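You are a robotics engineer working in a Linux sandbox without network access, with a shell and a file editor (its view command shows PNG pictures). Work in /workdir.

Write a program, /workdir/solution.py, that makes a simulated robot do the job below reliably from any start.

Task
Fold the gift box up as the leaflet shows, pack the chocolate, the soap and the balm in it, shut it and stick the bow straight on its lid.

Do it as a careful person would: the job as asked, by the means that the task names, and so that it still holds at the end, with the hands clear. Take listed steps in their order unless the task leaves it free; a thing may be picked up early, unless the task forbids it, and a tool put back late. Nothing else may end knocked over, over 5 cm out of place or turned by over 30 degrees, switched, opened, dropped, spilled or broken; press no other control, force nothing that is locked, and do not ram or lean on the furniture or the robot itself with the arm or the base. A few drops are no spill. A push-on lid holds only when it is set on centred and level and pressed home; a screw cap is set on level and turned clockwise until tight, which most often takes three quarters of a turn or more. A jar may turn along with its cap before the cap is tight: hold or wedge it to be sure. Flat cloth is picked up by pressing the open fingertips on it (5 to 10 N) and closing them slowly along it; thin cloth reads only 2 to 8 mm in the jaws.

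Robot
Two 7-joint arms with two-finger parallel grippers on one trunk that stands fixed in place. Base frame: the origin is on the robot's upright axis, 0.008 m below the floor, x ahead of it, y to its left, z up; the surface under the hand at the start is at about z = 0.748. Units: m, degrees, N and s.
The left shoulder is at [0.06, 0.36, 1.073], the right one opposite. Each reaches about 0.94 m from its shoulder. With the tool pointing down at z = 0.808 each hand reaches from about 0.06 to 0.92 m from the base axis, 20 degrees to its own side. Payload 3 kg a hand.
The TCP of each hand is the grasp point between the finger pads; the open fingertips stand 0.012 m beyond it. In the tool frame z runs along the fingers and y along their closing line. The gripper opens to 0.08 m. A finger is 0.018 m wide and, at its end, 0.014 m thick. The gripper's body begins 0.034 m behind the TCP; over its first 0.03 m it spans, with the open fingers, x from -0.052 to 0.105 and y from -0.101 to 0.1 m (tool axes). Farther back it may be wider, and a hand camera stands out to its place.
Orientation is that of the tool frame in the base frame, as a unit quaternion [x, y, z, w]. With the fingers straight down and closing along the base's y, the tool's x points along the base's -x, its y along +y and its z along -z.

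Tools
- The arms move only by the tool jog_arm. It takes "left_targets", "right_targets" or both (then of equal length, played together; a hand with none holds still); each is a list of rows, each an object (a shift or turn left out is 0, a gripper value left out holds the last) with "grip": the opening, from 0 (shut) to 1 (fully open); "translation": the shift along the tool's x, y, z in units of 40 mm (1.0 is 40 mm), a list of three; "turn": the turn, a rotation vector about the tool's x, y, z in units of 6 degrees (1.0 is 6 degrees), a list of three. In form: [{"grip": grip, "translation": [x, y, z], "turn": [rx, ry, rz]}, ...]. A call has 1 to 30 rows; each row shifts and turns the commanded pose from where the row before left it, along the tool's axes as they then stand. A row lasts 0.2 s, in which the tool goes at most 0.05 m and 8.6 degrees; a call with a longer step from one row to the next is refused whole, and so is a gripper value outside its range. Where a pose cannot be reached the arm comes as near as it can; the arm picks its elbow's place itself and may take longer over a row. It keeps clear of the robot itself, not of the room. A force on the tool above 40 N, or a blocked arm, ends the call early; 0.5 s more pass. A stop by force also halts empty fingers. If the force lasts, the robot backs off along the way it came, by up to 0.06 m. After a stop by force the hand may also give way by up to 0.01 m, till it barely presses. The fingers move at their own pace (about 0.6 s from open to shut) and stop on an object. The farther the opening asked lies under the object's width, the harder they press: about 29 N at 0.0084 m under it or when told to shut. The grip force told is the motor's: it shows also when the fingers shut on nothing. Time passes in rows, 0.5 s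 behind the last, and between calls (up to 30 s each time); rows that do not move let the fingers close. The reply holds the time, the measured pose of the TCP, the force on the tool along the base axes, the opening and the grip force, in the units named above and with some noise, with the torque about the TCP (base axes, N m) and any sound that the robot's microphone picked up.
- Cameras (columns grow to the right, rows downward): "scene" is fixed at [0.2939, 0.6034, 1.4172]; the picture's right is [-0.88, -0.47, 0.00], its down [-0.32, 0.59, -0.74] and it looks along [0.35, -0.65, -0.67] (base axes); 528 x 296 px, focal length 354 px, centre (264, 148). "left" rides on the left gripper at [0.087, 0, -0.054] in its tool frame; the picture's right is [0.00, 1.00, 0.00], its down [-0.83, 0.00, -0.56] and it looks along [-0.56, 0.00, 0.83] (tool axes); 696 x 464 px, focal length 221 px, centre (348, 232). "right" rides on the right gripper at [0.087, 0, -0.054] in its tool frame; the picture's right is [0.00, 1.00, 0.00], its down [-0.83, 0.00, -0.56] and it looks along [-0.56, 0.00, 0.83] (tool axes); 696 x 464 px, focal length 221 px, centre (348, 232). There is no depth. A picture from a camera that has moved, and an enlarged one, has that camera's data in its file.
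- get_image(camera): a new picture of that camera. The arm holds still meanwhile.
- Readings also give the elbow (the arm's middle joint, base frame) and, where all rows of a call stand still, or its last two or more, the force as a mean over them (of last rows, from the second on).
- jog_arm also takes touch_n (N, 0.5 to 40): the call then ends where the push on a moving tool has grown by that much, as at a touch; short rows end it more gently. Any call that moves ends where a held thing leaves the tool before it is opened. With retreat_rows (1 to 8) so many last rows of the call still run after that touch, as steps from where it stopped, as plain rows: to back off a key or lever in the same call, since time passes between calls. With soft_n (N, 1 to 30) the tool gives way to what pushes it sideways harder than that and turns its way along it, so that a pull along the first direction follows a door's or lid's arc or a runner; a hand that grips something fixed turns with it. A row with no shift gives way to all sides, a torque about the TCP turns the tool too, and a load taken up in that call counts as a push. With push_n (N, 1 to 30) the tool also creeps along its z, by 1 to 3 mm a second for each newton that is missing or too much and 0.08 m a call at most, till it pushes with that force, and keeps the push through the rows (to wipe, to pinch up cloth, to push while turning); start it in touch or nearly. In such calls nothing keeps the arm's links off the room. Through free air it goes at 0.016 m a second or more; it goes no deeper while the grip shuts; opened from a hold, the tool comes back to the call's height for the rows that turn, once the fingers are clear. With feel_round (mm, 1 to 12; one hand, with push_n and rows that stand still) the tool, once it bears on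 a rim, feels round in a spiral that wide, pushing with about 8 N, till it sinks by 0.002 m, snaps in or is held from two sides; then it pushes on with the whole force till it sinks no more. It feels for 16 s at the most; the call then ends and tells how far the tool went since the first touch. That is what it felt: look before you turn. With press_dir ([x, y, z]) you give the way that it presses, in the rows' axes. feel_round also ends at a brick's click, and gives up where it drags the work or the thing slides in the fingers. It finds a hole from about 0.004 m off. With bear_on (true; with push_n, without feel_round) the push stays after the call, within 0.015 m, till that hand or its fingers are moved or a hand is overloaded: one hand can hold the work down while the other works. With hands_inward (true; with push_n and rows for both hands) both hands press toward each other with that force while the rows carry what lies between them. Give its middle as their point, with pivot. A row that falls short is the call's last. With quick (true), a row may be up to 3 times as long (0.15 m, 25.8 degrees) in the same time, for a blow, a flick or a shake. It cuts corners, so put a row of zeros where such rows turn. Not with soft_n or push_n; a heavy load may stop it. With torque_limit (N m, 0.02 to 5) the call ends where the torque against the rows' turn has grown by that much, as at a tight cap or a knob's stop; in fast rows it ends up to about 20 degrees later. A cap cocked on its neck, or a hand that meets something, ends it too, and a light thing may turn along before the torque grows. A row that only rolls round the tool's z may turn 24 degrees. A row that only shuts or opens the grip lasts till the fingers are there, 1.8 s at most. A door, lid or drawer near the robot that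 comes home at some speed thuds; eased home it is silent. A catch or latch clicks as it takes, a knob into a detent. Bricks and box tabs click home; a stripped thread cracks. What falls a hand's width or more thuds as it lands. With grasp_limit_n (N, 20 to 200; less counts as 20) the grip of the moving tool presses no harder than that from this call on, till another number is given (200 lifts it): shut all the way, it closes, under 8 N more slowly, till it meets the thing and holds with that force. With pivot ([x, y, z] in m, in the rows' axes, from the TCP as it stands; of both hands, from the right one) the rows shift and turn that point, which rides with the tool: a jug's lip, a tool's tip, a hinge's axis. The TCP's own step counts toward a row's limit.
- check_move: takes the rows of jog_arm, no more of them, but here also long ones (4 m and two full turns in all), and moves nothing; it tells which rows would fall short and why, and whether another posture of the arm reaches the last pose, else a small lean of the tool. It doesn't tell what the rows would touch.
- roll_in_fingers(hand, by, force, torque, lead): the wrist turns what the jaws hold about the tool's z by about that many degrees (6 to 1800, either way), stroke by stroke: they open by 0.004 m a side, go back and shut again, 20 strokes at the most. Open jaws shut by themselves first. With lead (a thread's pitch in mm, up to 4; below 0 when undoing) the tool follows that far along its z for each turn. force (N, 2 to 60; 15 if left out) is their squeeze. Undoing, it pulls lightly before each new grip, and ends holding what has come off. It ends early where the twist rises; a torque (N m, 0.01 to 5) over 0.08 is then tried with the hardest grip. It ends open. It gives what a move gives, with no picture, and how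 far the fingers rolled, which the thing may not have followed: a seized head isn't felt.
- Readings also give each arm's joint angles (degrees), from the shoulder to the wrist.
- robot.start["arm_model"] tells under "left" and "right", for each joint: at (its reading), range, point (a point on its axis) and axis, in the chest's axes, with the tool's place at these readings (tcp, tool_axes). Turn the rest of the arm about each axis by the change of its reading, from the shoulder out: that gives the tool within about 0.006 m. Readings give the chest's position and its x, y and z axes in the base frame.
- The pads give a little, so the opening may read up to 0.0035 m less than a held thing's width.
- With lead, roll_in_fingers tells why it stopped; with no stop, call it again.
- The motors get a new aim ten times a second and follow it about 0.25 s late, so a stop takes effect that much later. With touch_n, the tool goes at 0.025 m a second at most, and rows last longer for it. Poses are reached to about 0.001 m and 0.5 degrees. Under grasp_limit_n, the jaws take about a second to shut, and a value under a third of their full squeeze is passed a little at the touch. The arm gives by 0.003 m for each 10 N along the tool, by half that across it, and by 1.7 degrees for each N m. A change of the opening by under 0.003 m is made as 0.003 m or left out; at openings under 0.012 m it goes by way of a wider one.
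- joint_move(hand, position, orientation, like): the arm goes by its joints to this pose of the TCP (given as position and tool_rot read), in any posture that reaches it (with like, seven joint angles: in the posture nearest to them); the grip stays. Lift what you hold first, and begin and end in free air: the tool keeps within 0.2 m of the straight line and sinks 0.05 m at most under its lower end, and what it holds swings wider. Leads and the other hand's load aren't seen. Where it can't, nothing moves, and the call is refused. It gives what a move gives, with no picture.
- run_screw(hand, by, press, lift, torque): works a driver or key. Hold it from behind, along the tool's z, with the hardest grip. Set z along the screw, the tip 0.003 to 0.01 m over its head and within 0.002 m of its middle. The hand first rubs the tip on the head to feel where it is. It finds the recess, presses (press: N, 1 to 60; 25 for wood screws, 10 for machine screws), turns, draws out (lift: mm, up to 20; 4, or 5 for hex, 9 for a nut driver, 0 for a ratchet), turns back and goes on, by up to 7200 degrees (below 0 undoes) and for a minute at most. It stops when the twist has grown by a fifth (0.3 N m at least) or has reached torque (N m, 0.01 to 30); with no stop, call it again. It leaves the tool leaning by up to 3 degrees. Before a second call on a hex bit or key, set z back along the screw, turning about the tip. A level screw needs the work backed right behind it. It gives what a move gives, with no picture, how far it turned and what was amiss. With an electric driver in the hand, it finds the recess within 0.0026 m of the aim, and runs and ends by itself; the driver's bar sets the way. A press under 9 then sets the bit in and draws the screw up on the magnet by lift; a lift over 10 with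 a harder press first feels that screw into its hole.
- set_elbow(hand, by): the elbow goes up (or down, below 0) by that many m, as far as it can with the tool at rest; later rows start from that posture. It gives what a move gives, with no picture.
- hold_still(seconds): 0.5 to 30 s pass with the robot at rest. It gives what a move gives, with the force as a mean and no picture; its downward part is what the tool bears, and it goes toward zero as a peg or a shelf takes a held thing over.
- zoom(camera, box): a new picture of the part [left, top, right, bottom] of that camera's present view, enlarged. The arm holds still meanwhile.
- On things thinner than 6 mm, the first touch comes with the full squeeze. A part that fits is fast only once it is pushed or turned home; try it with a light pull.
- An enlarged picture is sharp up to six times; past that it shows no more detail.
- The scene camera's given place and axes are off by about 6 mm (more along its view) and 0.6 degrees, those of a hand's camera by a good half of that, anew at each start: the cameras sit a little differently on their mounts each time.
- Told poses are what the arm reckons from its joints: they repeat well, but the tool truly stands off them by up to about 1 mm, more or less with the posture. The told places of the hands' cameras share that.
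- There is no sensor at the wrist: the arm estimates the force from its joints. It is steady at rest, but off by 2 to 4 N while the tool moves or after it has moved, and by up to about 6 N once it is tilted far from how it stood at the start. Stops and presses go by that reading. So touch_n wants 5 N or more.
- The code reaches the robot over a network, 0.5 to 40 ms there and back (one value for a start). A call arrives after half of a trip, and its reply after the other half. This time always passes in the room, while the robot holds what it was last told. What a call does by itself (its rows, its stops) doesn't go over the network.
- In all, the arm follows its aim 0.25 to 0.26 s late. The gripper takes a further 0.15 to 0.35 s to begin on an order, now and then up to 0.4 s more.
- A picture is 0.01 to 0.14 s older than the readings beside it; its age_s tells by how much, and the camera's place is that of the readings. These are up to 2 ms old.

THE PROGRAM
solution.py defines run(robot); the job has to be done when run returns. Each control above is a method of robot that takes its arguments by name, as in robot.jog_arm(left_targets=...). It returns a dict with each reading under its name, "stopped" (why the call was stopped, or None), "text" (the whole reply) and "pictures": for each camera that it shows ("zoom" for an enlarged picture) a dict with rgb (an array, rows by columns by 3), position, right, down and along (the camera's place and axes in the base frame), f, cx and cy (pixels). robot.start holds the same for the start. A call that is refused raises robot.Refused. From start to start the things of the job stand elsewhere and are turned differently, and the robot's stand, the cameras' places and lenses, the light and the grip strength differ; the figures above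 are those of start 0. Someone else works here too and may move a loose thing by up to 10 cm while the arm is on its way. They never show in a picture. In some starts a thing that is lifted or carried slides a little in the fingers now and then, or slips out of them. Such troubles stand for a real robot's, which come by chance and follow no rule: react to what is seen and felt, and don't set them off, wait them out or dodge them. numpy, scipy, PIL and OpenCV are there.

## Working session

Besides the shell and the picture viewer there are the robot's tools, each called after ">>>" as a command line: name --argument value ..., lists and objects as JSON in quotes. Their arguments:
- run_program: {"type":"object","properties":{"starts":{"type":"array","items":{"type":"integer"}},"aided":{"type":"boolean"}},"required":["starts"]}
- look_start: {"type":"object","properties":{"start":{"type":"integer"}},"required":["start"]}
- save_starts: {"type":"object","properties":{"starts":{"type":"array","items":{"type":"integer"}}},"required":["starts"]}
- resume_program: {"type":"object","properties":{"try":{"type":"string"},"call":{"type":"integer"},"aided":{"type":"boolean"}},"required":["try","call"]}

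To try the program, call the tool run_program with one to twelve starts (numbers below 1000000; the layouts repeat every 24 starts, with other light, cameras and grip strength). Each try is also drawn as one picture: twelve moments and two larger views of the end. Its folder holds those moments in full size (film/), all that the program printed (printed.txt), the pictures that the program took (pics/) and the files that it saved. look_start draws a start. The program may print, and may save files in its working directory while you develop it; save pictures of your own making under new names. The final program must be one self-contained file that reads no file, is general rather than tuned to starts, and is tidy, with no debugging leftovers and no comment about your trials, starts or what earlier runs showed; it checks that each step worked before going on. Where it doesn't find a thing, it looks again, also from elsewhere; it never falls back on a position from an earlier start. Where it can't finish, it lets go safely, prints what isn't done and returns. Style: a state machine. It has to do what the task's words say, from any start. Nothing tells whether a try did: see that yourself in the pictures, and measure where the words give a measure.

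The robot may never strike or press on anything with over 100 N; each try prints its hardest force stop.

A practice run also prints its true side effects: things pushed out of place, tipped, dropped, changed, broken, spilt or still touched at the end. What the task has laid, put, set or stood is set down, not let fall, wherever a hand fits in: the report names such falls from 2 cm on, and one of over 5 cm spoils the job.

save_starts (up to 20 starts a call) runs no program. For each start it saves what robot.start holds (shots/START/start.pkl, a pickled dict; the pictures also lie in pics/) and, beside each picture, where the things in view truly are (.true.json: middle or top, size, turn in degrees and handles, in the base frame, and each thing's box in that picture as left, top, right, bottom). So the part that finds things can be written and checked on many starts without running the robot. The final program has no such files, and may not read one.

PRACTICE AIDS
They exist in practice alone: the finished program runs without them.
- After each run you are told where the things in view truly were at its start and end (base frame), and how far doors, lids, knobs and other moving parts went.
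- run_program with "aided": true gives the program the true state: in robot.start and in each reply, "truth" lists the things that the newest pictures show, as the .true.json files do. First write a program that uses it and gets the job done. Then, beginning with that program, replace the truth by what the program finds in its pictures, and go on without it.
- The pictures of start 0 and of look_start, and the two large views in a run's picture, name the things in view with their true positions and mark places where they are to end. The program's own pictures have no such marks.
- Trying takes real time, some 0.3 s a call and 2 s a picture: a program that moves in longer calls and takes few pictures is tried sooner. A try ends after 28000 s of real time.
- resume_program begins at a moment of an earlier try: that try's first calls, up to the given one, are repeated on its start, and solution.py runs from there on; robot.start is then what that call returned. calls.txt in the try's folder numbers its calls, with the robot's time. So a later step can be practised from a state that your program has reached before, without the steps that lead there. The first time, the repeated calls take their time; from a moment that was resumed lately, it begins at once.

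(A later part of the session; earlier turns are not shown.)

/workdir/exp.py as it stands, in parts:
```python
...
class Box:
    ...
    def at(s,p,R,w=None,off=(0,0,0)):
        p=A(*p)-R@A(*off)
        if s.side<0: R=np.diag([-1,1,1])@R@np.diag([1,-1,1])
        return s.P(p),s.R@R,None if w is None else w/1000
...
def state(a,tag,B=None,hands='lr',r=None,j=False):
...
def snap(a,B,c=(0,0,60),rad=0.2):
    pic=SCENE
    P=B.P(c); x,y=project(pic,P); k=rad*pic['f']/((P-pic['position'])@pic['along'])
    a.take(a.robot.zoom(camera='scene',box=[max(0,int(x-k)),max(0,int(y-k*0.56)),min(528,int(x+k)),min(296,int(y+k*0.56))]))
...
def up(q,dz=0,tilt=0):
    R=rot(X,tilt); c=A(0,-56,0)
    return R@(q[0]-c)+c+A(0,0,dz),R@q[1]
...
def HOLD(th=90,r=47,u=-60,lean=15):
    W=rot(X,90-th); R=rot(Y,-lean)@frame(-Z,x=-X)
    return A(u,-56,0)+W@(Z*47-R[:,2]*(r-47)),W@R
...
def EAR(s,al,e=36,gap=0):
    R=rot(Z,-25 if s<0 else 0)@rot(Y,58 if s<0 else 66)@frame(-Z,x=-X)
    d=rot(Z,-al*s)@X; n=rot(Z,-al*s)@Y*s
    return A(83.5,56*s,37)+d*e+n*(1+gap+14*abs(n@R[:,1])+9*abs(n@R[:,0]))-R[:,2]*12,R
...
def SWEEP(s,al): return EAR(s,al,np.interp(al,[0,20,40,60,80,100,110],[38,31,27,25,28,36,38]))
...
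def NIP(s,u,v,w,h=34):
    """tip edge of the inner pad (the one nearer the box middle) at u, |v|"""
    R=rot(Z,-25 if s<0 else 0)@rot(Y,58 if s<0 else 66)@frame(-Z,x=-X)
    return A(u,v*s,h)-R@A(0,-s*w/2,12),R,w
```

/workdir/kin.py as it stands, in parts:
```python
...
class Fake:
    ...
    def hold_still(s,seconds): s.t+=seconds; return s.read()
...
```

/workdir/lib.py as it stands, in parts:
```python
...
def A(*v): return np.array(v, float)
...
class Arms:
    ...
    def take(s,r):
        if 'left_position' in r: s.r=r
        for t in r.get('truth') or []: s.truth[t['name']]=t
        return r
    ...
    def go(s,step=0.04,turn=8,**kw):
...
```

```bash
cd /workdir && cat geo.py && cat kin.py && cat show.sh mk.sh last.sh ut.py mont.py
```

```text
"""clearance checker, box frame, mm. panels(angles) ; hand(p,R,w) ; clear(...) ; draw(...)"""
import numpy as np, cv2
from scipy.spatial import ConvexHull
from lib import A,unit,rot,X,Y,Z,frame
EAR=[(0,2.3),(48.5,2.3),(52.5,6),(52.5,42.5),(27,56.5),(0,58.5)]
WING=[(0,3),(22,12),(37,27),(52.5,50),(52.5,87),(0,106)]
def panels(**k):
    g=lambda n:k.get(n,0)
    P={}
    def add(n,o,a,b,pts): P[n]=np.array([o+a*x+b*y for x,y in pts])
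    rc=lambda w,h:[(-w,0),(w,0),(w,h),(-w,h)]
    add('base',A(0,-56,0),X,Y,rc(85.7,112))
    for n,s in(('f',-1),('b',1)):
        R=rot(X,s*g(n)); d=R@Y*s; nn=R@Z; o=A(0,56*s,0)
        add(n,o,X,d,rc(83.5,60))
        for m,t in(('l',-1),('r',1)):
            e=np.radians(g(m+n+'e')); add(m+n+'e',o+X*83.5*t,X*t*np.cos(e)+nn*np.sin(e),d,EAR)
    o=o+d*60; R=rot(X,g('b')+g('lid')); d=R@Y; nn=R@Z
    add('lid',o,X,d,rc(77.5,110))
    for m,t in(('l',-1),('r',1)):
        e=np.radians(g(m+'w')); add(m+'w',o+X*77.5*t,X*t*np.cos(e)+nn*np.sin(e),d,WING)
    add('tuck',o+d*110,X,rot(X,g('b')+g('lid')+g('tuck'))@Y,[(-74,0),(74,0),(74,35),(68,49),(54,55),(-54,55),(-68,49),(-74,35)])
    for m,t in(('l',-1),('r',1)):
        o=A(85.7*t,0,0); a=0
        for n,L,w0,w1 in(('o',60,56,56),('t',4.7,55,55),('i',59.5,54,51)):
            a+=np.radians(g(m+n)); d=X*t*np.cos(a)+Z*np.sin(a)
            add(m+n,o,Y,d,[(-w0,0),(w0,0),(w1,L),(-w1,L)]); o=o+d*L
    if 'T' in k:
        R,c=k['T']; P={n:(q-c)@R.T+c for n,q in P.items()}
    return P
def fr(*L): return np.array([(x,y,z) for z,x0,x1,y0,y1 in L for x in(x0,x1) for y in(y0,y1)],float)
def hand(p,R,w=0):
    H={}
    for n,s in(('f+',1),('f-',-1)):
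        a=s*w/2
        H[n+'t']=fr((12,-9,9,a,a+s*14),(-6,-9,9,a,a+s*15))
        H[n+'k']=fr((-6,-9,9,a+s,a+s*15),(-25,-10.5,10.5,a+s,a+s*25),(-37,-10.5,10.5,a+s,a+s*25))
    H['body']=fr((-35,-19,19,-100,100),(-60,-26,26,-102,102),(-100,-31,31,-102,102),(-125,-31,31,-98,98))
    H['block']=fr((-48,-52,-30,-20,20),(-85,-52,-30,-20,20))
    H['cam']=fr((-48,72,106,-15,15),(-85,72,108,-15,15))
    H['brk']=fr((-62,25,72,-15,15),(-85,25,72,-15,15))
    H['wrist']=np.array([(46*np.cos(t),46*np.sin(t),z) for t in np.arange(12)*np.pi/6 for z in(-108,-260)])
    return {n:q@R.T+p for n,q in H.items()}
def samp(q,d=2.5):
    c=q.mean(0); out=[]
    for a,b in zip(q,np.roll(q,-1,0)):
        n=int(np.linalg.norm(b-a)/d)+1; e=a+(b-a)*(np.arange(n)/n)[:,None]
        out+=[c+(e-c)*s for s in np.linspace(1,0.05,12)]
    return np.vstack(out)
def hs(q):
    h=ConvexHull(q); E={tuple(sorted((s[i],s[i-1]))) for s in h.simplices for i in range(3)}
    return np.vstack([q[a]+(q[b]-q[a])*np.linspace(0,1,25)[:,None] for a,b in E])
def dist(q,pts):
    e=ConvexHull(q).equations
    return (pts@e[:,:3].T+e[:,3]).max(1).min()
def clear(H,P=None,H2=None,lim=8,edge=-1e9):
    out=[]
    S={n:samp(q) for n,q in (P or {}).items()}
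    S.update({'o.'+n:hs(q) for n,q in (H2 or {}).items()})
    for n,q in H.items():
        s=hs(q); d=np.maximum(s[:,2]+0.75,edge-s[:,1]).min()
        if d<lim: out.append(f'{n}/table {d:.0f}')
        lo,hi=q.min(0)-lim,q.max(0)+lim
        for m,s in S.items():
            s=s[((s>lo)&(s<hi)).all(1)]
            if len(s):
                d=dist(q,s)
                if d<lim: out.append(f'{n}/{m} {d:.0f}')
    return ', '.join(out)
def draw(scenes,out,views=((0,0),(90,0),(0,90)),S=300,sc=0.6,c=(0,0,70)):
    rows=[]
    for az,el in views:
        row=[]
        V=rot(Z,az)@rot(X,-el)
        for items in scenes:
            im=np.full((S,S,3),255,np.uint8)
            f=lambda q:np.int32(np.c_[S/2+sc*((q-c)@V[:,0]),S/2-sc*((q-c)@V[:,2])]*8)
            for D,col in zip(items,[(60,60,220),(200,80,0),(0,150,0)]):
                for n,q in D.items(): cv2.polylines(im,[cv2.convexHull(f(q))],True,col,1,cv2.LINE_AA,3)
            row.append(im)
        rows.append(np.hstack(row))
    cv2.imwrite(out,np.vstack(rows))
def mind(H,P,skip=(),H2=None):
    best=(99,'')
    for n,q in H.items():
        d=q[:,2].min()
        if d<best[0]: best=(d,n+'/table')
        for m,s in P.items():
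            if m in skip and n[0]=='f': continue
            d=dist(q,s)
            if d<best[0]: best=(d,n+'/'+m)
    return round(float(best[0]),1),best[1]
def S(P,H=None): return {**{n:samp(q,5) for n,q in P.items()},**{'o.'+n:hs(q) for n,q in (H or {}).items()}}
import pickle,numpy as np
from lib import *
ST=pickle.load(open('/workdir/shots/19/start.pkl','rb'))
M={h:{k:np.array(v,float) for k,v in m.items()} for h,m in ST['arm_model'].items()}
C=A(*ST['chest position']); LIM=M['left']['range']
def rod(a,t):
    K=np.array([[0,-a[2],a[1]],[a[2],0,-a[0]],[-a[1],a[0],0]]); return np.eye(3)+np.sin(t)*K+(1-np.cos(t))*K@K
def fk(h,q):
    m=M[h]; R=np.eye(3); t=C.copy(); ax=[];pt=[]
    for i in range(7):
        a=unit(m['axis'][i]);p=m['point'][i]
        ax.append(R@a);pt.append(R@p+t)
        Q=rod(a,np.radians(q[i]-m['at'][i])); t=t+R@(p-Q@p); R=R@Q
    p=R@m['tcp']+t; ax=np.array(ax);pt=np.array(pt)
    return p,R@m['tool_axes'].T,np.vstack([np.cross(ax,p-pt).T,ax.T]),pt
def step(h,q,p,R,W=np.ones(7),n=4):
    q=q.copy()
    for _ in range(n):
        p0,R0,J,_=fk(h,q); E=R@R0.T
        e=np.r_[p-p0,0.5*A(E[2,1]-E[1,2],E[0,2]-E[2,0],E[1,0]-E[0,1])]
        w=W.copy()
        for _ in range(3):
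            dq=np.degrees(w*(J.T@np.linalg.solve((J*w)@J.T+1e-5*np.eye(6),e)))
            bad=((q+dq<LIM[:,0])|(q+dq>LIM[:,1]))&(w>0)
            if not bad.any(): break
            w[bad]=0
        q=np.clip(q+dq*min(1,10/(np.abs(dq).max()+1e-9)),LIM[:,0],LIM[:,1])
        if np.abs(e).max()<2e-3: break
    return q,np.linalg.norm(p-fk(h,q)[0])
class Fake:
    """kinematics only"""
    class Refused(Exception): pass
    def __init__(s,st=ST,truth=None):
        s.q={h:A(*st[h+'_joint angles']) for h in M}; s.w={h:0.08 for h in M}; s.t=0; s.truth=truth; s.note=''
        s.c={h:fk(h,s.q[h])[:2] for h in M}; s.start=s.read(); s.trace={h:[] for h in M}
    def read(s):
        r={'t':round(s.t,1),'stopped':None,'text':'t: '+s.note,'truth':s.truth}; s.note=''
        for h in M:
            p,R,_,pt=fk(h,s.q[h]); r.update({h+'_position':p,h+'_tool_rot':Rot.from_matrix(R).as_quat(),h+'_force':[0,0,0],h+'_width':max(s.w[h],0.0019),h+'_joint angles':s.q[h],h+'_elbow':pt[3]})
        return r
    def jog_arm(s,**k):
        for h in M:
            rows=k.get(h+'_targets') or []
            for row in rows:
                p,R=s.c[h]; d=R@A(*row.get('translation',(0,0,0)))*0.04; rv=np.radians(A(*row.get('turn',(0,0,0)))*6)
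                q0=s.q[h]
                for f in(0.5,1):
                    s.c[h]=(p+d*f,R@Rot.from_rotvec(rv*f).as_matrix()); s.q[h],e=step(h,s.q[h],*s.c[h])
                if e>0.002: s.note=f'\n{h} SHORT {e:.3f}'
                s.trace[h].append(s.q[h]); s.w[h]=row.get('grip',s.w[h]/0.08)*0.08
            if rows: n=len(rows)
        s.t+=0.2*n+0.5; return s.read()
    def hold_still(s,seconds): s.t+=seconds; return s.read()
    def zoom(s,**k): return {}
def family(h,q,n=60):
    """self motion through q"""
    p,R=fk(h,q)[:2]; out=[]
    for sg in(-1,1):
        c=q.copy(); d=None; L=[]
        for i in range(n):
            v=np.linalg.svd(fk(h,c)[2])[2][-1]
            v=v*(sg*np.sign(v[2]) if d is None else np.sign(v@d)); d=v
            c=c+v*6
            if ((c<LIM[:,0])|(c>LIM[:,1])).any(): break
            c,_=step(h,c,p,R); L.append(c)
        out=L[::-1]+[q] if sg<0 else out+L
    return np.array(out)
#!/bin/bash
cd /workdir; d=$(./last.sh); cat $d/log.txt; grep -a -A12 Traceback $d/printed.txt | tail -5; tail -1 $d/calls.txt | cut -c1-80
f=$(ls $d/pics/*zoom.png 2>/dev/null | tail -${1:-3}); [ -n "$f" ] && python3 mont.py tmp/m.png ${2:-${1:-3}} 480 $f
#!/bin/bash
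cd /workdir; cat "$@" > solution.py; python3 -m py_compile solution.py
#!/bin/bash
ls -d /workdir/runs/*/ | tail -${1:-1}
import json,numpy as np,cv2,glob,pickle
from PIL import Image
from lib import *
def load(f):
    d=json.load(open(f[:-4]+'.json'))
    for k in('position','right','down','along'): d[k]=np.array(d[k])
    d['rgb']=np.array(Image.open(f).convert('RGB')); return d
def rect(pic,o,ex,ey,xr,yr,res):
    xs=np.arange(xr[0],xr[1],res);ys=np.arange(yr[1],yr[0],-res)
    P=o+xs[None,:,None]*ex+ys[:,None,None]*ey
    uv=(project(pic,P)-0.5).astype(np.float32)
    im=cv2.remap(pic['rgb'],uv[...,0],uv[...,1],cv2.INTER_LINEAR)
    h,w=pic['rgb'].shape[:2]
    ok=(uv[...,0]>0)&(uv[...,0]<w-1)&(uv[...,1]>0)&(uv[...,1]<h-1)
    return im,ok
def truth(s):
    T={}
    for c in ['scene','left','right']:
        for t in json.load(open(f'/workdir/shots/{s}/pics/000_{c}.true.json'))['things']: T[t['name']]=t
    return T
import sys,glob
from PIL import Image, ImageDraw
def mont(files,out,cols=3,w=None):
    ims=[Image.open(f).convert('RGB') for f in files]
    if w: ims=[i.resize((w,int(i.size[1]*w/i.size[0])),Image.LANCZOS) for i in ims]
    W=max(i.size[0] for i in ims);H=max(i.size[1] for i in ims)
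    rows=(len(ims)+cols-1)//cols
    M=Image.new('RGB',(W*cols,H*rows))
    for k,(i,f) in enumerate(zip(ims,files)):
        ImageDraw.Draw(i).text((3,3),f.split('/')[-1],fill=(255,255,0))
        M.paste(i,((k%cols)*W,(k//cols)*H))
    M.save(out)
if __name__=='__main__':
    out=sys.argv[1];cols=int(sys.argv[2]);w=int(sys.argv[3])
    mont(sys.argv[4:],out,cols,w or None)
```

```bash
cd /workdir && ls tmp runs pics | head -150; cat runs/024_start19/solution.py | sed -n '/^def run/,$p'; cat runs/024_start19/log.txt
```

```text
pics:

runs:
003_start0
004_start0
005_start1
006_start19
007_start19
008_start19
009_start19
010_start19
011_start19
012_start19
013_start19
014_start19
015_start19
016_start19
017_start19
018_start19
019_start19
020_start19
021_start19
022_start19
023_start19
024_start19
025_start19
026_start19
027_start19
028_start15
028_start16
028_start6
029_start19

tmp:
all.png
k1.py
k2.py
leaf.png
log.txt
m.png
m2.png
scenes0.png
scenes1.png
def run(robot):
    a=Arms(robot); B=Box(A(0.559,0.066,0.739),-89)
    def jm(h,q,like):
        a.take(robot.joint_move(hand=h,position=q[0].tolist(),orientation=Rot.from_matrix(q[1]).as_quat().tolist(),like=like)); a.cmd[h]=q[:2]
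    a.go(left=B.at(*PF(62,68,130),36)); jm('left',B.at(*HOLD(62,130)),[-17,50,58,125,-100,45,20]); state(a,'jm',B,'l',j=True)
    a.take(robot.set_elbow(hand='right',by=0.2))
    a.go(left=B.at(*HOLD(62),36),step=0.03)
    a.go(left=B.at(*HOLD(62),0)); state(a,'pinch',B,'l',j=True)
    a.go(right=B.at(*PW(82,-25),40))
    a.go(left=[B.at(*up(HOLD(76),-1),0),B.at(*up(HOLD(90),-2),0)],right=[B.at(*PW(82,-25,u=170),40),B.at(*up(PW(82,-25,u=190),40),0)]); state(a,'free',B)
    a.go(right=[B.at(*up(EAR(-1,0,80,10),60),0),B.at(*EAR(-1,0,70,10),0),B.at(*EAR(-1,0,36,8),0)]); state(a,'ear0',B,'r',j=True)
    a.go(right=[B.at(*EAR(-1,al),0) for al in(20,40,60,80,100,115,115,115,115,115,115)]); state(a,'fe',B,'r')
    a.go(right=[B.at(*EAR(-1,90,36,75),0),B.at(*EAR(1,0,80,22),0),B.at(*EAR(1,0,44,18),0)]); state(a,'ear1',B,'r',j=True)
    a.go(right=[B.at(*EAR(1,al),0) for al in(0,20,40,60,80,100,108,108,108,108,108,108)]); state(a,'be',B,'r')
    R=CHAIN(0)[1]
    a.go(left=[B.at(*up(HOLD(90),-2),0)]+[B.at(*tipped(HOLD(90),22),0)]*3,right=[B.at(*EAR(1,90,36,70),0),B.at((225,-30,75),R,0,(9,0,12)),B.at((222,-30,24),R,0,(9,0,12)),B.at((204,-30,24),R,0,(9,0,12))]); state(a,'under',B,'lr',j=True)
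    a.go(left=B.at(*up(HOLD(90),-3),0),right=B.at(*CHAIN(20),0),turn=5); state(a,'scoop',B)
    a.go(right=[B.at(*CHAIN(t),0) for t in range(30,101,10)]); state(a,'up',B)
    snap(a,B)
jm 54.9 b=81 f=55 lid=-24 | 0,-1,0 y0 t0 L[-81.5,-116.1,112.2]F[0,-1,0]w35.5J[-54,30,69,149,-126,19,35]
pinch 59.8 f=60 | -1,-3,2 y0 t2 L[-60.4,-78.3,41.7]F[0,-1,0]w1.9J[-40,47,56,139,-133,29,33]
free 62.8 b=67 f=88 | -1,1,1 y0 t1 L[-60.1,-55.9,45.4]F[-1,0,0]w1.9 R[190.0,103.8,159.3]F[-1,-1,-1]w0.0
ear0 67.9  | -1,0,1 y0 t2 R[129.0,-84.5,43.5]F[0,-1,0]w0.0J[4,30,23,137,133,39,4]
fe 70.6 rfe=112 | -1,1,1 y0 t2 R[91.6,-21.5,43.6]F[1,-2,0]w0.0
ear1 72.7 rbe=2 rfe=58 | -1,1,1 y0 t2 R[139.7,89.0,40.6]F[1,-1,0]w0.0J[0,50,15,100,78,55,35]
be 75.6 f=92 lo=2 rbe=58 ro=-11 rt=8 | -8,-4,4 y0 t3 R[105.0,26.0,45.6]F[21,7,8]w0.0
under 77.9 f=88 ro=-2 rt=0 | 0,6,26 y1 t24 L[-59.9,-30.4,86.1]F[-2,-3,3]w1.9J[-44,58,66,120,-38,55,-42] R[219.1,-30.5,27.4]F[1,-1,-1]w0.0J[5,31,12,129,75,34,35]
scoop 79.4 rbe=27 ri=13 ro=7 rt=14 | -2,1,3 y1 t2 L[-60.4,-56.1,45.2]F[0,0,2]w1.9 R[197.7,-19.8,38.1]F[2,-2,-2]w0.0
up 81.5 ri=0 ro=-1 rt=27 | -1,1,3 y0 t2 L[-60.2,-56.0,44.2]F[1,-1,0]w1.9 R[83.4,-19.6,105.6]F[1,-2,1]w0.0
```

View /workdir/start0/pics/000_scene.png

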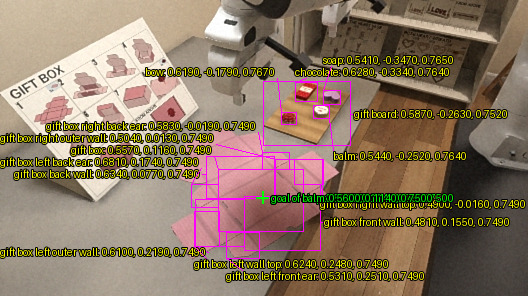

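View /workdir/tmp/leaf.png

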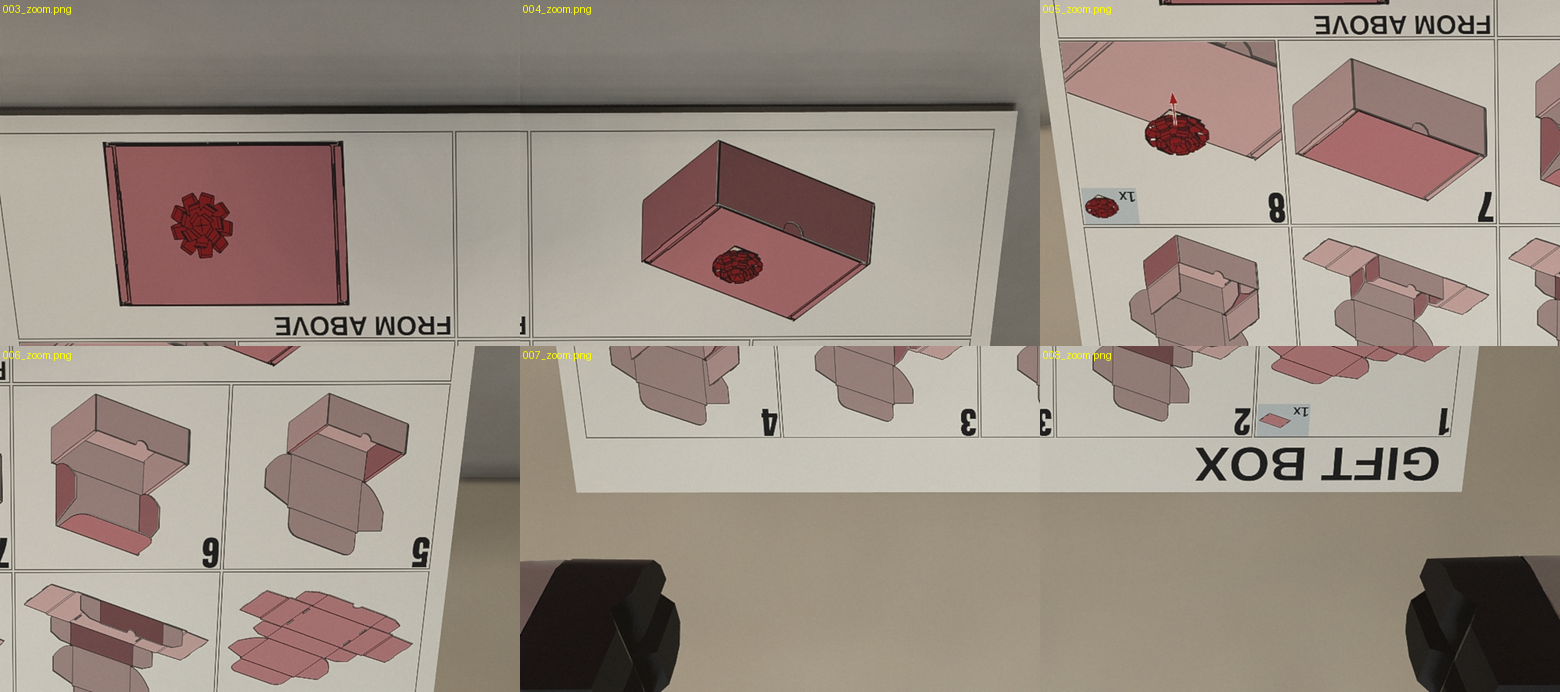

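```bash
cd /workdir && for r in 020 021 025 026 027; do echo "== $r"; sed -n '/^def run/,$p' runs/${r}_start19/solution.py; cat runs/${r}_start19/log.txt; done; echo == 028;  sed -n '/^def run/,$p' runs/028_start6/solution.py; cat runs/028_start6/log.txt
```

```text
== 020
def run(robot):
    a=Arms(robot); B=Box(A(0.56,0.069,0.739),-89)
    L=lambda f,dz,t:B.at(*up(PF(f,68),dz,t),0)
    W=lambda th,be,dz,t,u=118,w=0:B.at(*up(PW(th,be,u=u),dz,t),w)
    a.go(left=[L(15,210,0)]*2,right=[W(0,0,210,-19.5,170,60),W(0,0,210,-19.5,118,60)]); state(a,'in',B,j=True)
    a.go(right=W(0,0,210,-19.5)); state(a,'pinch',B)
    for f,th,be,dz,t in((12,15,12,120,-3),(15,50,12,30,0),(15,90,10,20,0),(15,120,5,20,0),(15,137,3,20,0)):
        a.go(left=L(f,dz,t),right=W(th,be,dz,t),turn=6); state(a,f'b{th}',B,j=th>130)
    a.take(robot.hold_still(seconds=3)); state(a,'hold',B)
    snap(a,B,rad=0.3)
    a.go(left=[L(15,20,0),L(15,10,0),L(15,0,0)],right=[W(120,0,20,0),W(100,0,10,0),W(80,0,0,0)]); state(a,'back',B)
    for be in(-15,-30,-45,-60):
        a.go(right=W(85,be,0,0)); state(a,f'lid{be}',B)
in 22.5 f=-4 | 3,-2,191 y0 t19 L[68.2,-103.2,222.3]F[3,0,-2]w1.8J[57,7,-1,142,-112,61,61] R[118.0,174.0,128.6]F[1,-1,0]w59.8J[-25,74,52,82,52,56,-22]
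pinch 24.0  | 3,-3,191 y0 t19 L[68.2,-103.4,222.4]F[3,0,-2]w1.8 R[117.8,174.1,129.0]F[0,0,-1]w1.9
b15 26.1 b=17 f=11 lid=10 | 3,1,117 y0 t3 L[68.5,-103.4,132.1]F[1,-2,-1]w1.8 R[118.7,180.1,156.3]F[1,-1,-3]w1.8
b50 28.0 b=52 f=13 | 4,1,30 y0 t1 L[69.5,-102.7,43.0]F[4,-1,-1]w1.8 R[118.2,128.3,140.0]F[0,-2,-1]w1.8
b90 29.9 b=92 lid=8 | 3,1,20 y0 t0 L[68.3,-102.9,32.3]F[3,-2,0]w1.8 R[118.0,42.9,151.4]F[0,-1,-2]w1.8
b120 31.4 b=121 lid=4 | 3,1,21 y0 t1 L[68.3,-103.1,32.5]F[4,-1,0]w1.8 R[117.9,-15.3,131.7]F[1,1,-1]w1.9
b137 32.5 b=137 | 3,1,20 y0 t0 L[68.6,-103.3,32.4]F[2,-2,0]w1.8J[59,38,-1,131,-118,69,81] R[117.8,-42.9,107.6]F[1,1,-3]w1.9J[-59,93,68,131,25,22,-184]
hold 36.0 lid=2 | 3,1,21 y0 t1 L[68.7,-103.1,32.3]F[2,-2,0]w1.8 R[117.9,-42.9,107.9]F[0,1,-3]w1.9
back 38.3 b=82 lid=-2 | 3,1,1 y0 t0 L[68.7,-102.6,12.8]F[1,1,0]w1.8 R[118.0,78.3,131.1]F[2,-2,1]w1.9
lid-15 39.2 b=86 lid=-15 | 3,1,1 y0 t0 L[69.0,-103.1,13.0]F[1,-1,0]w1.8 R[118.2,86.0,128.9]F[3,0,-1]w1.9
lid-30 40.1 lid=-30 | 3,1,1 y0 t1 L[69.0,-103.0,13.2]F[1,0,0]w1.8 R[118.2,102.5,119.8]F[3,0,-1]w1.9
lid-45 41.0 lid=-46 | 3,1,0 y0 t0 L[69.1,-102.6,12.4]F[1,0,0]w1.8 R[118.1,116.4,106.9]F[1,-1,1]w1.9
lid-60 41.9 lid=-58 | 3,1,1 y0 t1 L[69.1,-102.6,12.5]F[1,-1,0]w1.8 R[117.5,127.1,95.3]F[1,0,8]w1.9
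== 021
def run(robot):
    a=Arms(robot); B=Box(A(0.56,0.069,0.739),-89)
    a.go(left=[B.at(*PF(f,68),0) for f in(30,50,70,85,100)],right=[B.at(*PW(85,-50),0)]*5); state(a,'f100',B)
    a.take(robot.hold_still(seconds=3))
    a.go(left=[B.at(*PF(f,68),0) for f in(80,62)],right=[B.at(*PW(82,-25),0)]*2)
    a.go(left=B.at(*PF(62,68),36)); state(a,'open',B,'l')
    B=Box.of(a.truth['gift box']); log(B.o,B.yaw); B.o[2]=0.739
    a.go(left=[B.at(*PF(62,68,85),36),B.at(*HOLD(62,95),36),B.at(*HOLD(62),36)],step=0.03); state(a,'re',B,'l')
    a.go(left=B.at(*HOLD(62),0)); state(a,'pinch',B,'l')
    a.go(right=B.at(*PW(82,-25),40))
    a.go(left=[B.at(*up(HOLD(76),-1),0),B.at(*up(HOLD(90),-2),0)],right=[B.at(*PW(82,-25,u=170),40),B.at(*up(PW(82,-25,u=190),40),0)]); state(a,'free',B)
    a.go(right=[B.at(*up(EAR(-1,0,80,10),60),0),B.at(*EAR(-1,0,70,10),0),B.at(*EAR(-1,0,36,8),0)]); state(a,'ear0',B,'r',j=True)
    a.go(right=[B.at(*EAR(-1,al),0) for al in(20,40,60,80,100,115,115,115,115,115,115)]); state(a,'fe',B,'r')
    a.go(right=[B.at(*EAR(-1,90,36,75),0),B.at(*EAR(1,0,80,16),0),B.at(*EAR(1,0,38,12),0)]); state(a,'ear1',B,'r',j=True)
    a.go(right=[B.at(*EAR(1,al),0) for al in(0,20,40,60,80,100,108,108,108,108,108,108)]); state(a,'be',B,'r')
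    snap(a,B)
    R=CHAIN(0)[1]
    a.go(left=[B.at(*up(HOLD(90),-2),0)]+[B.at(*tipped(HOLD(90),22),0)]*3,right=[B.at(*EAR(1,90,36,70),0),B.at((225,-30,75),R,0,(9,0,12)),B.at((222,-30,24),R,0,(9,0,12)),B.at((204,-30,24),R,0,(9,0,12))]); state(a,'under',B,'r',j=True)
    a.go(left=B.at(*up(HOLD(90),-3),0),right=B.at(*CHAIN(20),0),turn=5); state(a,'scoop',B)
    a.go(right=[B.at(*CHAIN(t),0) for t in range(30,101,10)]); state(a,'up',B)
    snap(a,B)
f100 43.9 b=85 f=100 lid=-50 | 2,0,0 y0 t0 L[68.2,-47.4,48.2]F[-2,-6,9]w1.8 R[117.7,120.2,101.1]F[2,-1,0]w1.9
open 50.3 b=82 f=55 lid=-25 | 3,-1,0 y0 t0 L[67.6,-77.8,41.7]F[1,-1,2]w35.5
[0.559 0.066 0.739] -89.0
re 53.0  | -1,-2,0 y0 t0 L[-56.3,-77.2,40.6]F[0,-2,-1]w35.5
pinch 54.0 f=61 | -1,-1,1 y0 t1 L[-56.4,-77.1,40.6]F[0,-1,-1]w1.9
free 57.0 b=68 f=89 | -1,1,0 y0 t1 L[-56.3,-55.0,44.5]F[-2,0,2]w1.9 R[189.0,103.7,160.2]F[-1,-1,-2]w0.0
ear0 62.1  | -1,1,0 y0 t1 R[128.9,-84.5,43.7]F[1,-1,1]w0.0J[-37,58,58,129,146,15,-38]
fe 64.9 rfe=115 | -2,2,0 y0 t1 R[90.7,-22.1,44.2]F[2,-3,1]w0.0
ear1 67.9 rbe=7 rfe=61 | -6,3,0 y3 t0 R[136.6,84.8,43.5]F[8,0,3]w0.0J[-18,56,37,103,62,41,40]
be 70.8 b=87 rbe=100 | -2,2,0 y0 t0 R[92.3,18.2,42.3]F[1,-2,-1]w0.0
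under 72.2 rbe=51 | -1,2,4 y0 t4 R[187.5,7.2,52.0]F[0,-2,-1]w0.0J[-26,44,40,122,66,36,34] left hand out of reach, approached as far as the arm can: row 3 (row 3: joint 5, 6 at its end (1 is 
scoop 73.6 f=79 | 0,7,0 y0 t0 L[-55.0,-56.3,33.7]F[0,-2,4]w1.9 R[176.4,13.4,62.1]F[0,-2,-1]w0.0 stops so far: 1, the hardest at 54 N stopped in row 5 (left hand): the force on the tool passed its limit at 54 N (the readings are from 
up 76.1 b=66 | -1,6,0 y0 t0 L[-55.4,-56.3,33.7]F[1,-2,3]w1.9 R[83.0,-20.2,105.1]F[1,-1,0]w0.0 stops so far: 1, the hardest at 54 N
== 025
def run(robot):
    a=Arms(robot); B=Box(A(0.559,0.066,0.739),-89)
    a.go(left=[B.at(*up(HOLD(90),-4),0)]*3,right=[B.at(*EAR(-1,90,36,75),0),B.at(*EAR(1,0,80,24),0),B.at(*EAR(1,0,38,22),0)]); state(a,'ear1',B)
    a.go(right=[B.at(*SWEEP(1,al),0) for al in(0,20,40,60,80,100,110,110,110,110,110,110)]); state(a,'be',B,'r')
    R=CHAIN(0)[1]
    a.go(left=[B.at(*up(HOLD(90),-2),0)]+[B.at(*tipped(HOLD(90),22),0)]*3,right=[B.at(*EAR(1,90,36,70),0),B.at((225,-30,75),R,0,(9,0,12)),B.at((222,-30,24),R,0,(9,0,12)),B.at((204,-30,24),R,0,(9,0,12))]); state(a,'under',B,'r')
    a.go(left=B.at(*up(HOLD(90),-4),0),right=B.at(*CHAIN(20),0),turn=5); state(a,'scoop',B)
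    for t in(40,60,80,100):
        a.go(right=[B.at(*CHAIN(t),0) for t in (t-10,t)]); state(a,'up',B)
    snap(a,B)
ear1 72.9 f=90 | -2,0,0 y0 t0 L[-60.5,-56.1,42.8]F[-1,-1,1]w1.9 R[132.5,92.5,41.4]F[1,-2,-1]w0.0
be 75.8 b=92 rbe=101 rfe=58 | -3,-2,0 y0 t0 R[91.7,18.4,42.5]F[5,1,0]w0.0
under 78.1 f=88 | -1,4,23 y0 t24 R[218.5,-30.3,27.5]F[1,-1,1]w0.0
scoop 79.6 rbe=51 ri=15 ro=7 rt=19 | -3,1,0 y1 t1 L[-60.6,-56.8,44.1]F[-1,-1,2]w1.9 R[197.0,-20.6,38.1]F[1,-2,-2]w0.0
up 80.5 rt=51 | -2,1,0 y1 t0 L[-60.7,-56.4,43.6]F[-1,-1,2]w1.9 R[179.5,-20.4,68.5]F[1,-2,0]w0.0
up 81.4 f=90 ri=1 ro=0 rt=22 | -2,0,0 y0 t0 L[-60.3,-56.7,43.2]F[0,-1,1]w1.9 R[152.2,-20.3,92.4]F[1,-2,0]w0.0
up 82.3  | -2,0,0 y0 t0 L[-60.4,-56.7,43.2]F[0,-1,1]w1.9 R[118.0,-20.6,104.6]F[1,-1,-1]w0.0
up 83.2  | -2,-1,0 y0 t0 L[-60.4,-56.7,43.3]F[0,-1,1]w1.9 R[82.9,-20.0,104.5]F[2,-3,0]w0.0
== 026
def run(robot):
    a=Arms(robot); B=Box(A(0.559,0.068,0.739),-89)
    H=lambda t,z=-3:B.at(*up(HOLD(t,u=-58),z),0)
    a.go(left=H(62),right=B.at(*CHAIN(20),0),step=0.008); state(a,'scoop',B)
    for t in(40,60,80):
        a.go(right=[B.at(*CHAIN(t),0) for t in (t-10,t)]); state(a,'up',B)
    a.go(left=[H(76),H(90)]); state(a,'f',B)
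    for t in(100,115):
        a.go(right=[B.at(*CHAIN(t),0) for t in (t-10,t)]); state(a,'up',B)
    snap(a,B)
scoop 80.6 b=61 f=62 rbe=51 rfe=58 ri=9 ro=16 rt=10 | 0,-1,0 y1 t0 L[-57.5,-78.4,38.4]F[0,-1,2]w1.9 R[197.1,-19.7,37.8]F[1,-1,-2]w0.0
up 81.5 ro=33 | 0,-1,0 y1 t0 L[-57.5,-78.4,38.3]F[1,-1,2]w1.9 R[179.3,-19.6,68.8]F[1,-2,-1]w0.0
up 82.4 b=54 rbe=65 rfe=69 ro=54 | 0,-1,0 y1 t0 L[-57.4,-78.4,38.3]F[1,-1,2]w1.9 R[152.4,-19.3,91.7]F[1,-2,-2]w0.0
up 83.3 rbe=80 rfe=81 ri=7 ro=75 rt=8 | 0,-1,0 y1 t0 L[-57.4,-78.4,38.3]F[1,0,2]w1.9 R[118.6,-19.1,104.1]F[2,-3,0]w0.0
f 84.6 f=90 rfe=89 rt=6 | 1,0,0 y0 t0 L[-57.7,-56.4,43.4]F[1,-2,2]w1.9 R[118.8,-19.2,104.1]F[2,-3,0]w0.0
up 85.5 rbe=92 ri=12 ro=90 rt=13 | 0,0,0 y0 t0 L[-58.2,-56.6,43.5]F[0,-3,2]w1.9 R[83.2,-19.1,104.1]F[3,-1,0]w0.0
up 86.4 b=56 rbe=95 ri=15 rt=41 | 0,0,0 y0 t0 L[-58.4,-56.3,43.5]F[1,-2,2]w1.9 R[57.4,-19.0,97.2]F[3,-1,0]w0.0
== 027
def run(robot):
    a=Arms(robot); B=Box(A(0.559,0.068,0.739),-89)
    a.take(robot.hold_still(seconds=2))
    a.go(right=[B.at(*CHAIN(t),0) for t in (70,40)]+[B.at(*CHAIN(30,150),56),B.at(*PUSH(205,60)),B.at(*PUSH(170,60))]); state(a,'rel',B,'r',j=True)
    a.go(right=[B.at(*PUSH(*p)) for p in((145,82),(115,96),(85,98))]); state(a,'up',B,'r')
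    a.go(right=[B.at(*PUSH(*p)) for p in((60,92),(45,80))]); state(a,'over',B,'r')
    for k in((90,32,25,56),(90,32,25,48),(90,32,25),(105,32,20),(120,33,15),(135,34,11),(150,36,8),(165,38,4),(178,40,0)):
        a.go(right=B.at(*ROLL(*k))); state(a,f'{k[0]}',B)
    a.go(right=B.at(*ROLL(180,40,0)[:2],0)); state(a,'shut',B,j=True)
    snap(a,B,(80,0,40),0.12)
rel 92.3 b=53 f=89 rbe=56 rfe=86 ro=43 | 1,0,0 y0 t0 R[212.8,0.7,53.4]F[3,0,0]w55.5J[6,29,16,128,47,22,-26]
up 93.4 rbe=89 rfe=90 ri=4 ro=89 rt=4 | 1,0,0 y0 t0 R[127.6,0.7,91.7]F[1,-2,0]w55.4
over 94.3 b=58 rbe=96 ri=20 rt=46 | 0,0,0 y0 t0 R[88.3,0.6,74.2]F[3,-2,2]w55.4
90 95.0 ri=61 rt=27 | 0,0,0 y0 t0 L[-58.1,-56.4,43.5]F[-1,-2,1]w1.9 R[80.4,1.1,65.2]F[2,-2,4]w55.5
90 96.2 rbe=92 ri=64 | 1,1,0 y0 t0 L[-57.5,-56.2,43.5]F[1,-1,1]w1.9 R[77.0,0.4,66.1]F[0,-2,3]w48.6
90 97.4 rbe=93 | 0,0,0 y0 t0 L[-57.8,-56.3,43.6]F[0,-1,2]w1.9 R[73.7,0.7,67.4]F[3,-2,1]w40.3
105 98.6 ri=85 rt=16 | 0,1,0 y0 t0 L[-57.8,-56.3,43.3]F[0,-1,0]w1.9 R[72.7,1.4,63.7]F[3,-3,6]w38.4
120 99.9 b=60 rbe=90 ri=102 rt=12 | 0,1,0 y1 t0 L[-57.9,-56.3,43.3]F[-1,-1,0]w1.9 R[72.7,1.7,58.3]F[4,-2,8]w35.0
135 101.2 ri=106 rt=14 | 0,1,0 y1 t0 L[-57.9,-56.4,43.3]F[-1,-1,0]w1.9 R[72.8,2.0,57.0]F[4,-5,19]w32.5
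150 102.3 ri=108 | 0,1,0 y1 t0 L[-57.9,-56.5,43.3]F[-2,-1,-1]w1.9 R[72.3,1.9,56.2]F[2,-10,29]w31.2
165 103.3  | 0,1,0 y1 t0 L[-57.9,-55.8,43.3]F[-1,-1,0]w1.9 R[72.2,2.5,57.3]F[3,-4,5]w30.4 stops so far: 1, the hardest at 40 N stopped in row 1 (right hand): the force on the tool passed its limit at 40 N (the readings are from
178 104.2 rt=16 | 0,3,0 y1 t0 L[-57.6,-54.8,43.3]F[-1,0,0]w1.9 R[71.9,4.3,57.9]F[2,-1,5]w29.6 stops so far: 2, the hardest at 50 N stopped in row 1 (right hand): the force on the tool passed its limit at 50 N (the readings are from
shut 105.1  | 0,3,0 y1 t0 L[-57.7,-54.6,43.2]F[0,0,2]w1.9J[-36,45,51,134,-61,21,-26] R[71.9,4.7,58.6]F[0,-3,5]w29.0J[45,36,-10,113,13,30,24] stops so far: 3, the hardest at 53 N stopped in row 1 (right hand): the force on the tool passed its limit at 53 N (the readings are from
== 028
def run(robot):
    a=Arms(robot); B=Box.of(a.truth['gift box'])
    s=min(LAY,key=lambda k:np.linalg.norm(A(*LAY[k])-B.o)); x0,al=EDGE[s]
    G=Box(A(x0,B.o[1],B.o[2]),al-90).moved(0,72,0); log(s,B.loc(G.o),G.yaw-B.yaw)
    D=frame(-Z,x=-Y)
    sp=lambda B,s,z:B.at((s*147.5,71,z),D,0,(0,0,12))
    a.go(left=sp(B,-1,100),right=sp(B,1,100),step=0.048); a.go(left=sp(B,-1,6),right=sp(B,1,6))
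    a.go(left=sp(B,-1,-4),right=sp(B,1,-4),step=0.004); state(a,'down',B)
    path=[Box(B.o+(G.o-B.o)*k,B.yaw+(G.yaw-B.yaw)*k) for k in np.linspace(0,1,11)]
    a.go(left=[sp(b,-1,-3) for b in path],right=[sp(b,1,-3) for b in path]); state(a,'pushed',G)
    a.go(left=sp(G.moved(0,10,0),-1,60),right=sp(G.moved(0,10,0),1,60))
    B=Box.of(a.truth['gift box'])
    a.go(left=[B.at(*up(PF(60,0,110),60),50),B.at(*PF(15,0,100),50)],right=[B.at((250,0,200),D,60)]*2)
    a.go(left=B.at(*PF(15,0),50),step=0.02)
    a.go(left=B.at(*PF(15,0),0)); state(a,'pinch',B,'l',j=True); log(a.r['left_grasp_force'])
    a.go(left=[B.at(*up(PF(f,0),-1),0) for f in range(30,121,15)]); a.take(robot.hold_still(seconds=6)); state(a,'held',B,'l'); log(a.r['left_torque'])
    a.go(left=[B.at(*PF(f,0),0) for f in(104,88,72)]); a.go(left=B.at(*PF(72,0),40)); state(a,'rest',B,'l'); log(a.r['left_torque'])
6 [  5.02384813 -41.84993538   0.        ] 0.75
down 5.4  | 0,0,0 y0 t0 L[-147.1,71.6,12.6]F[-1,-2,11]w0.0 R[147.9,71.3,12.3]F[1,-2,7]w0.0
pushed 8.2  | -1,5,0 y0 t0 L[-147.2,72.8,12.8]F[-1,4,7]w0.0 R[147.6,71.6,10.8]F[2,3,4]w0.0
pinch 16.7 f=14 | 1,2,0 y0 t0 L[0.1,-102.8,12.4]F[0,-1,-1]w1.8J[51,36,-1,143,-132,74,90]
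23.9
held 26.9 f=121 | 0,0,0 y0 t0 L[-0.2,-30.4,43.5]F[0,0,6]w1.8
[-0.13, 0.09, -0.24]
rest 30.2 f=70 | 0,2,0 y0 t0 L[0.4,-70.3,48.5]F[0,0,1]w39.8
[0.12, 0.19, -0.13]
```

```bash
cd /workdir && cut -c1-70 runs/024_start19/calls.txt | tail -28; cat runs/029_start19/log.txt; cut -c1-70 runs/029_start19/calls.txt | tail -16
```

```text
15 29.9 s jog_arm
16 31.4 s jog_arm
17 32.5 s jog_arm
18 36.0 s hold_still
19 36.0 s zoom
20 38.3 s jog_arm
21 39.2 s jog_arm
22 40.1 s jog_arm
23 41.0 s jog_arm
24 43.9 s jog_arm
25 47.4 s hold_still
26 49.2 s jog_arm
27 50.3 s jog_arm
28 51.4 s jog_arm
29 54.9 s joint_move
30 56.8 s set_elbow
31 58.7 s jog_arm
32 59.8 s jog_arm
33 61.0 s jog_arm
34 62.8 s jog_arm
35 67.9 s jog_arm
36 70.6 s jog_arm
37 72.7 s jog_arm
38 75.6 s jog_arm
39 77.9 s jog_arm
40 79.4 s jog_arm
41 81.5 s jog_arm
42 81.5 s zoom
b142 41.1 b=141 f=14 lid=3 rbe=-4 | 4,1,19 y0 t1 L[69.0,-103.5,32.1]F[3,-3,-1]w1.8 R[118.2,-48.9,99.9]F[1,1,-3]w1.9
f100 50.2 b=87 f=101 lid=-53 rbe=-1 | 3,0,0 y0 t0 L[68.6,-47.3,48.1]F[-2,-5,4]w1.8 R[117.9,118.5,100.3]F[-1,-1,-2]w1.9
[0.565 0.067 0.74 ] -89.0
pinch 59.4 b=66 f=42 lid=-14 | 0,-21,2 y-1 t1 L[-60.3,-80.3,40.3]F[1,-1,-1]w0.0
open 60.6 lid=-12 | 1,-18,0 y-1 t0 
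free 62.6  | 1,-18,0 y-1 t0 L[-59.6,-55.7,42.8]F[0,-2,1]w0.0 R[189.2,103.8,160.2]F[0,-1,-1]w0.0
fe 74.5  | 1,-18,0 y-1 t0 R[80.5,-28.3,43.3]F[0,0,0]w0.0
ear1 78.2  | 1,-18,0 y-1 t0 R[132.7,88.3,42.2]F[2,-2,0]w0.0
be 80.1  | -19,-36,0 y-14 t0 R[99.0,52.0,38.9]F[0,0,-1]w32.0
be 81.3  | -25,-38,0 y-16 t0 R[86.9,48.7,38.9]F[0,-2,-1]w25.9
be 82.5  | -35,-38,0 y-16 t0 R[77.2,47.0,39.0]F[0,-2,-2]w22.1
be 83.7  | -34,-38,0 y-16 t0 R[77.1,48.5,39.1]F[1,-3,-1]w19.0
off 90.1  | -34,-38,0 y-16 t0 R[150.7,45.4,39.8]F[-2,-2,0]w24.0
26 54.1 s jog_arm
27 57.2 s joint_move
28 58.3 s jog_arm
29 59.4 s jog_arm
30 60.6 s jog_arm
31 62.6 s jog_arm
32 67.9 s jog_arm
33 70.0 s jog_arm
34 74.5 s hold_still
35 78.2 s jog_arm
36 80.1 s jog_arm
37 81.3 s jog_arm
38 82.5 s jog_arm
39 83.7 s jog_arm
40 88.2 s hold_still
41 90.1 s jog_arm
```

```bash
cd /workdir && cat > t1.py <<'E'
def run(robot):
    a=Arms(robot); B=Box(A(0.559,0.067,0.739),-89)
    a.go(left=B.at(*up(HOLD(90,u=-59),-4),0))
    a.go(right=[B.at(*SWEEP(-1,al),0) for al in(20,40,60,80,100,115)]+[B.at(*EAR(-1,al,30),0) for al in(128,138)]); a.take(robot.hold_still(seconds=6)); state(a,'fe',B)
    a.go(right=[B.at(*EAR(-1,al,30),0) for al in(120,100,85,75)]+[B.at(*EAR(-1,90,36,75),0),B.at(*EAR(1,0,80,24),0),B.at(*EAR(1,0,38,22),0)]); state(a,'ear1',B,'r')
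    a.go(right=[B.at(*SWEEP(1,al),0) for al in(0,20,40)]+[B.at(*NIP(1,*k)) for k in((100,50,20),(93,42,28),(93,42,28),(88,36,32))]); state(a,'be',B,'r')
    for k in((76,36,26),(66,36,22),(66,39,19)):
        a.go(right=B.at(*NIP(1,*k))); state(a,'be',B,'r')
    a.take(robot.hold_still(seconds=6))
    a.go(right=[B.at(*NIP(1,*k)) for k in((72,36,22),(80,34,24),(86,34,24),(92,34,24),(98,34,24),(140,34,24))]); state(a,'off',B,'r')
    snap(a,B,(60,0,40),0.15)
E
./mk.sh lib.py exp.py t1.py
```

```text
(no output)
```

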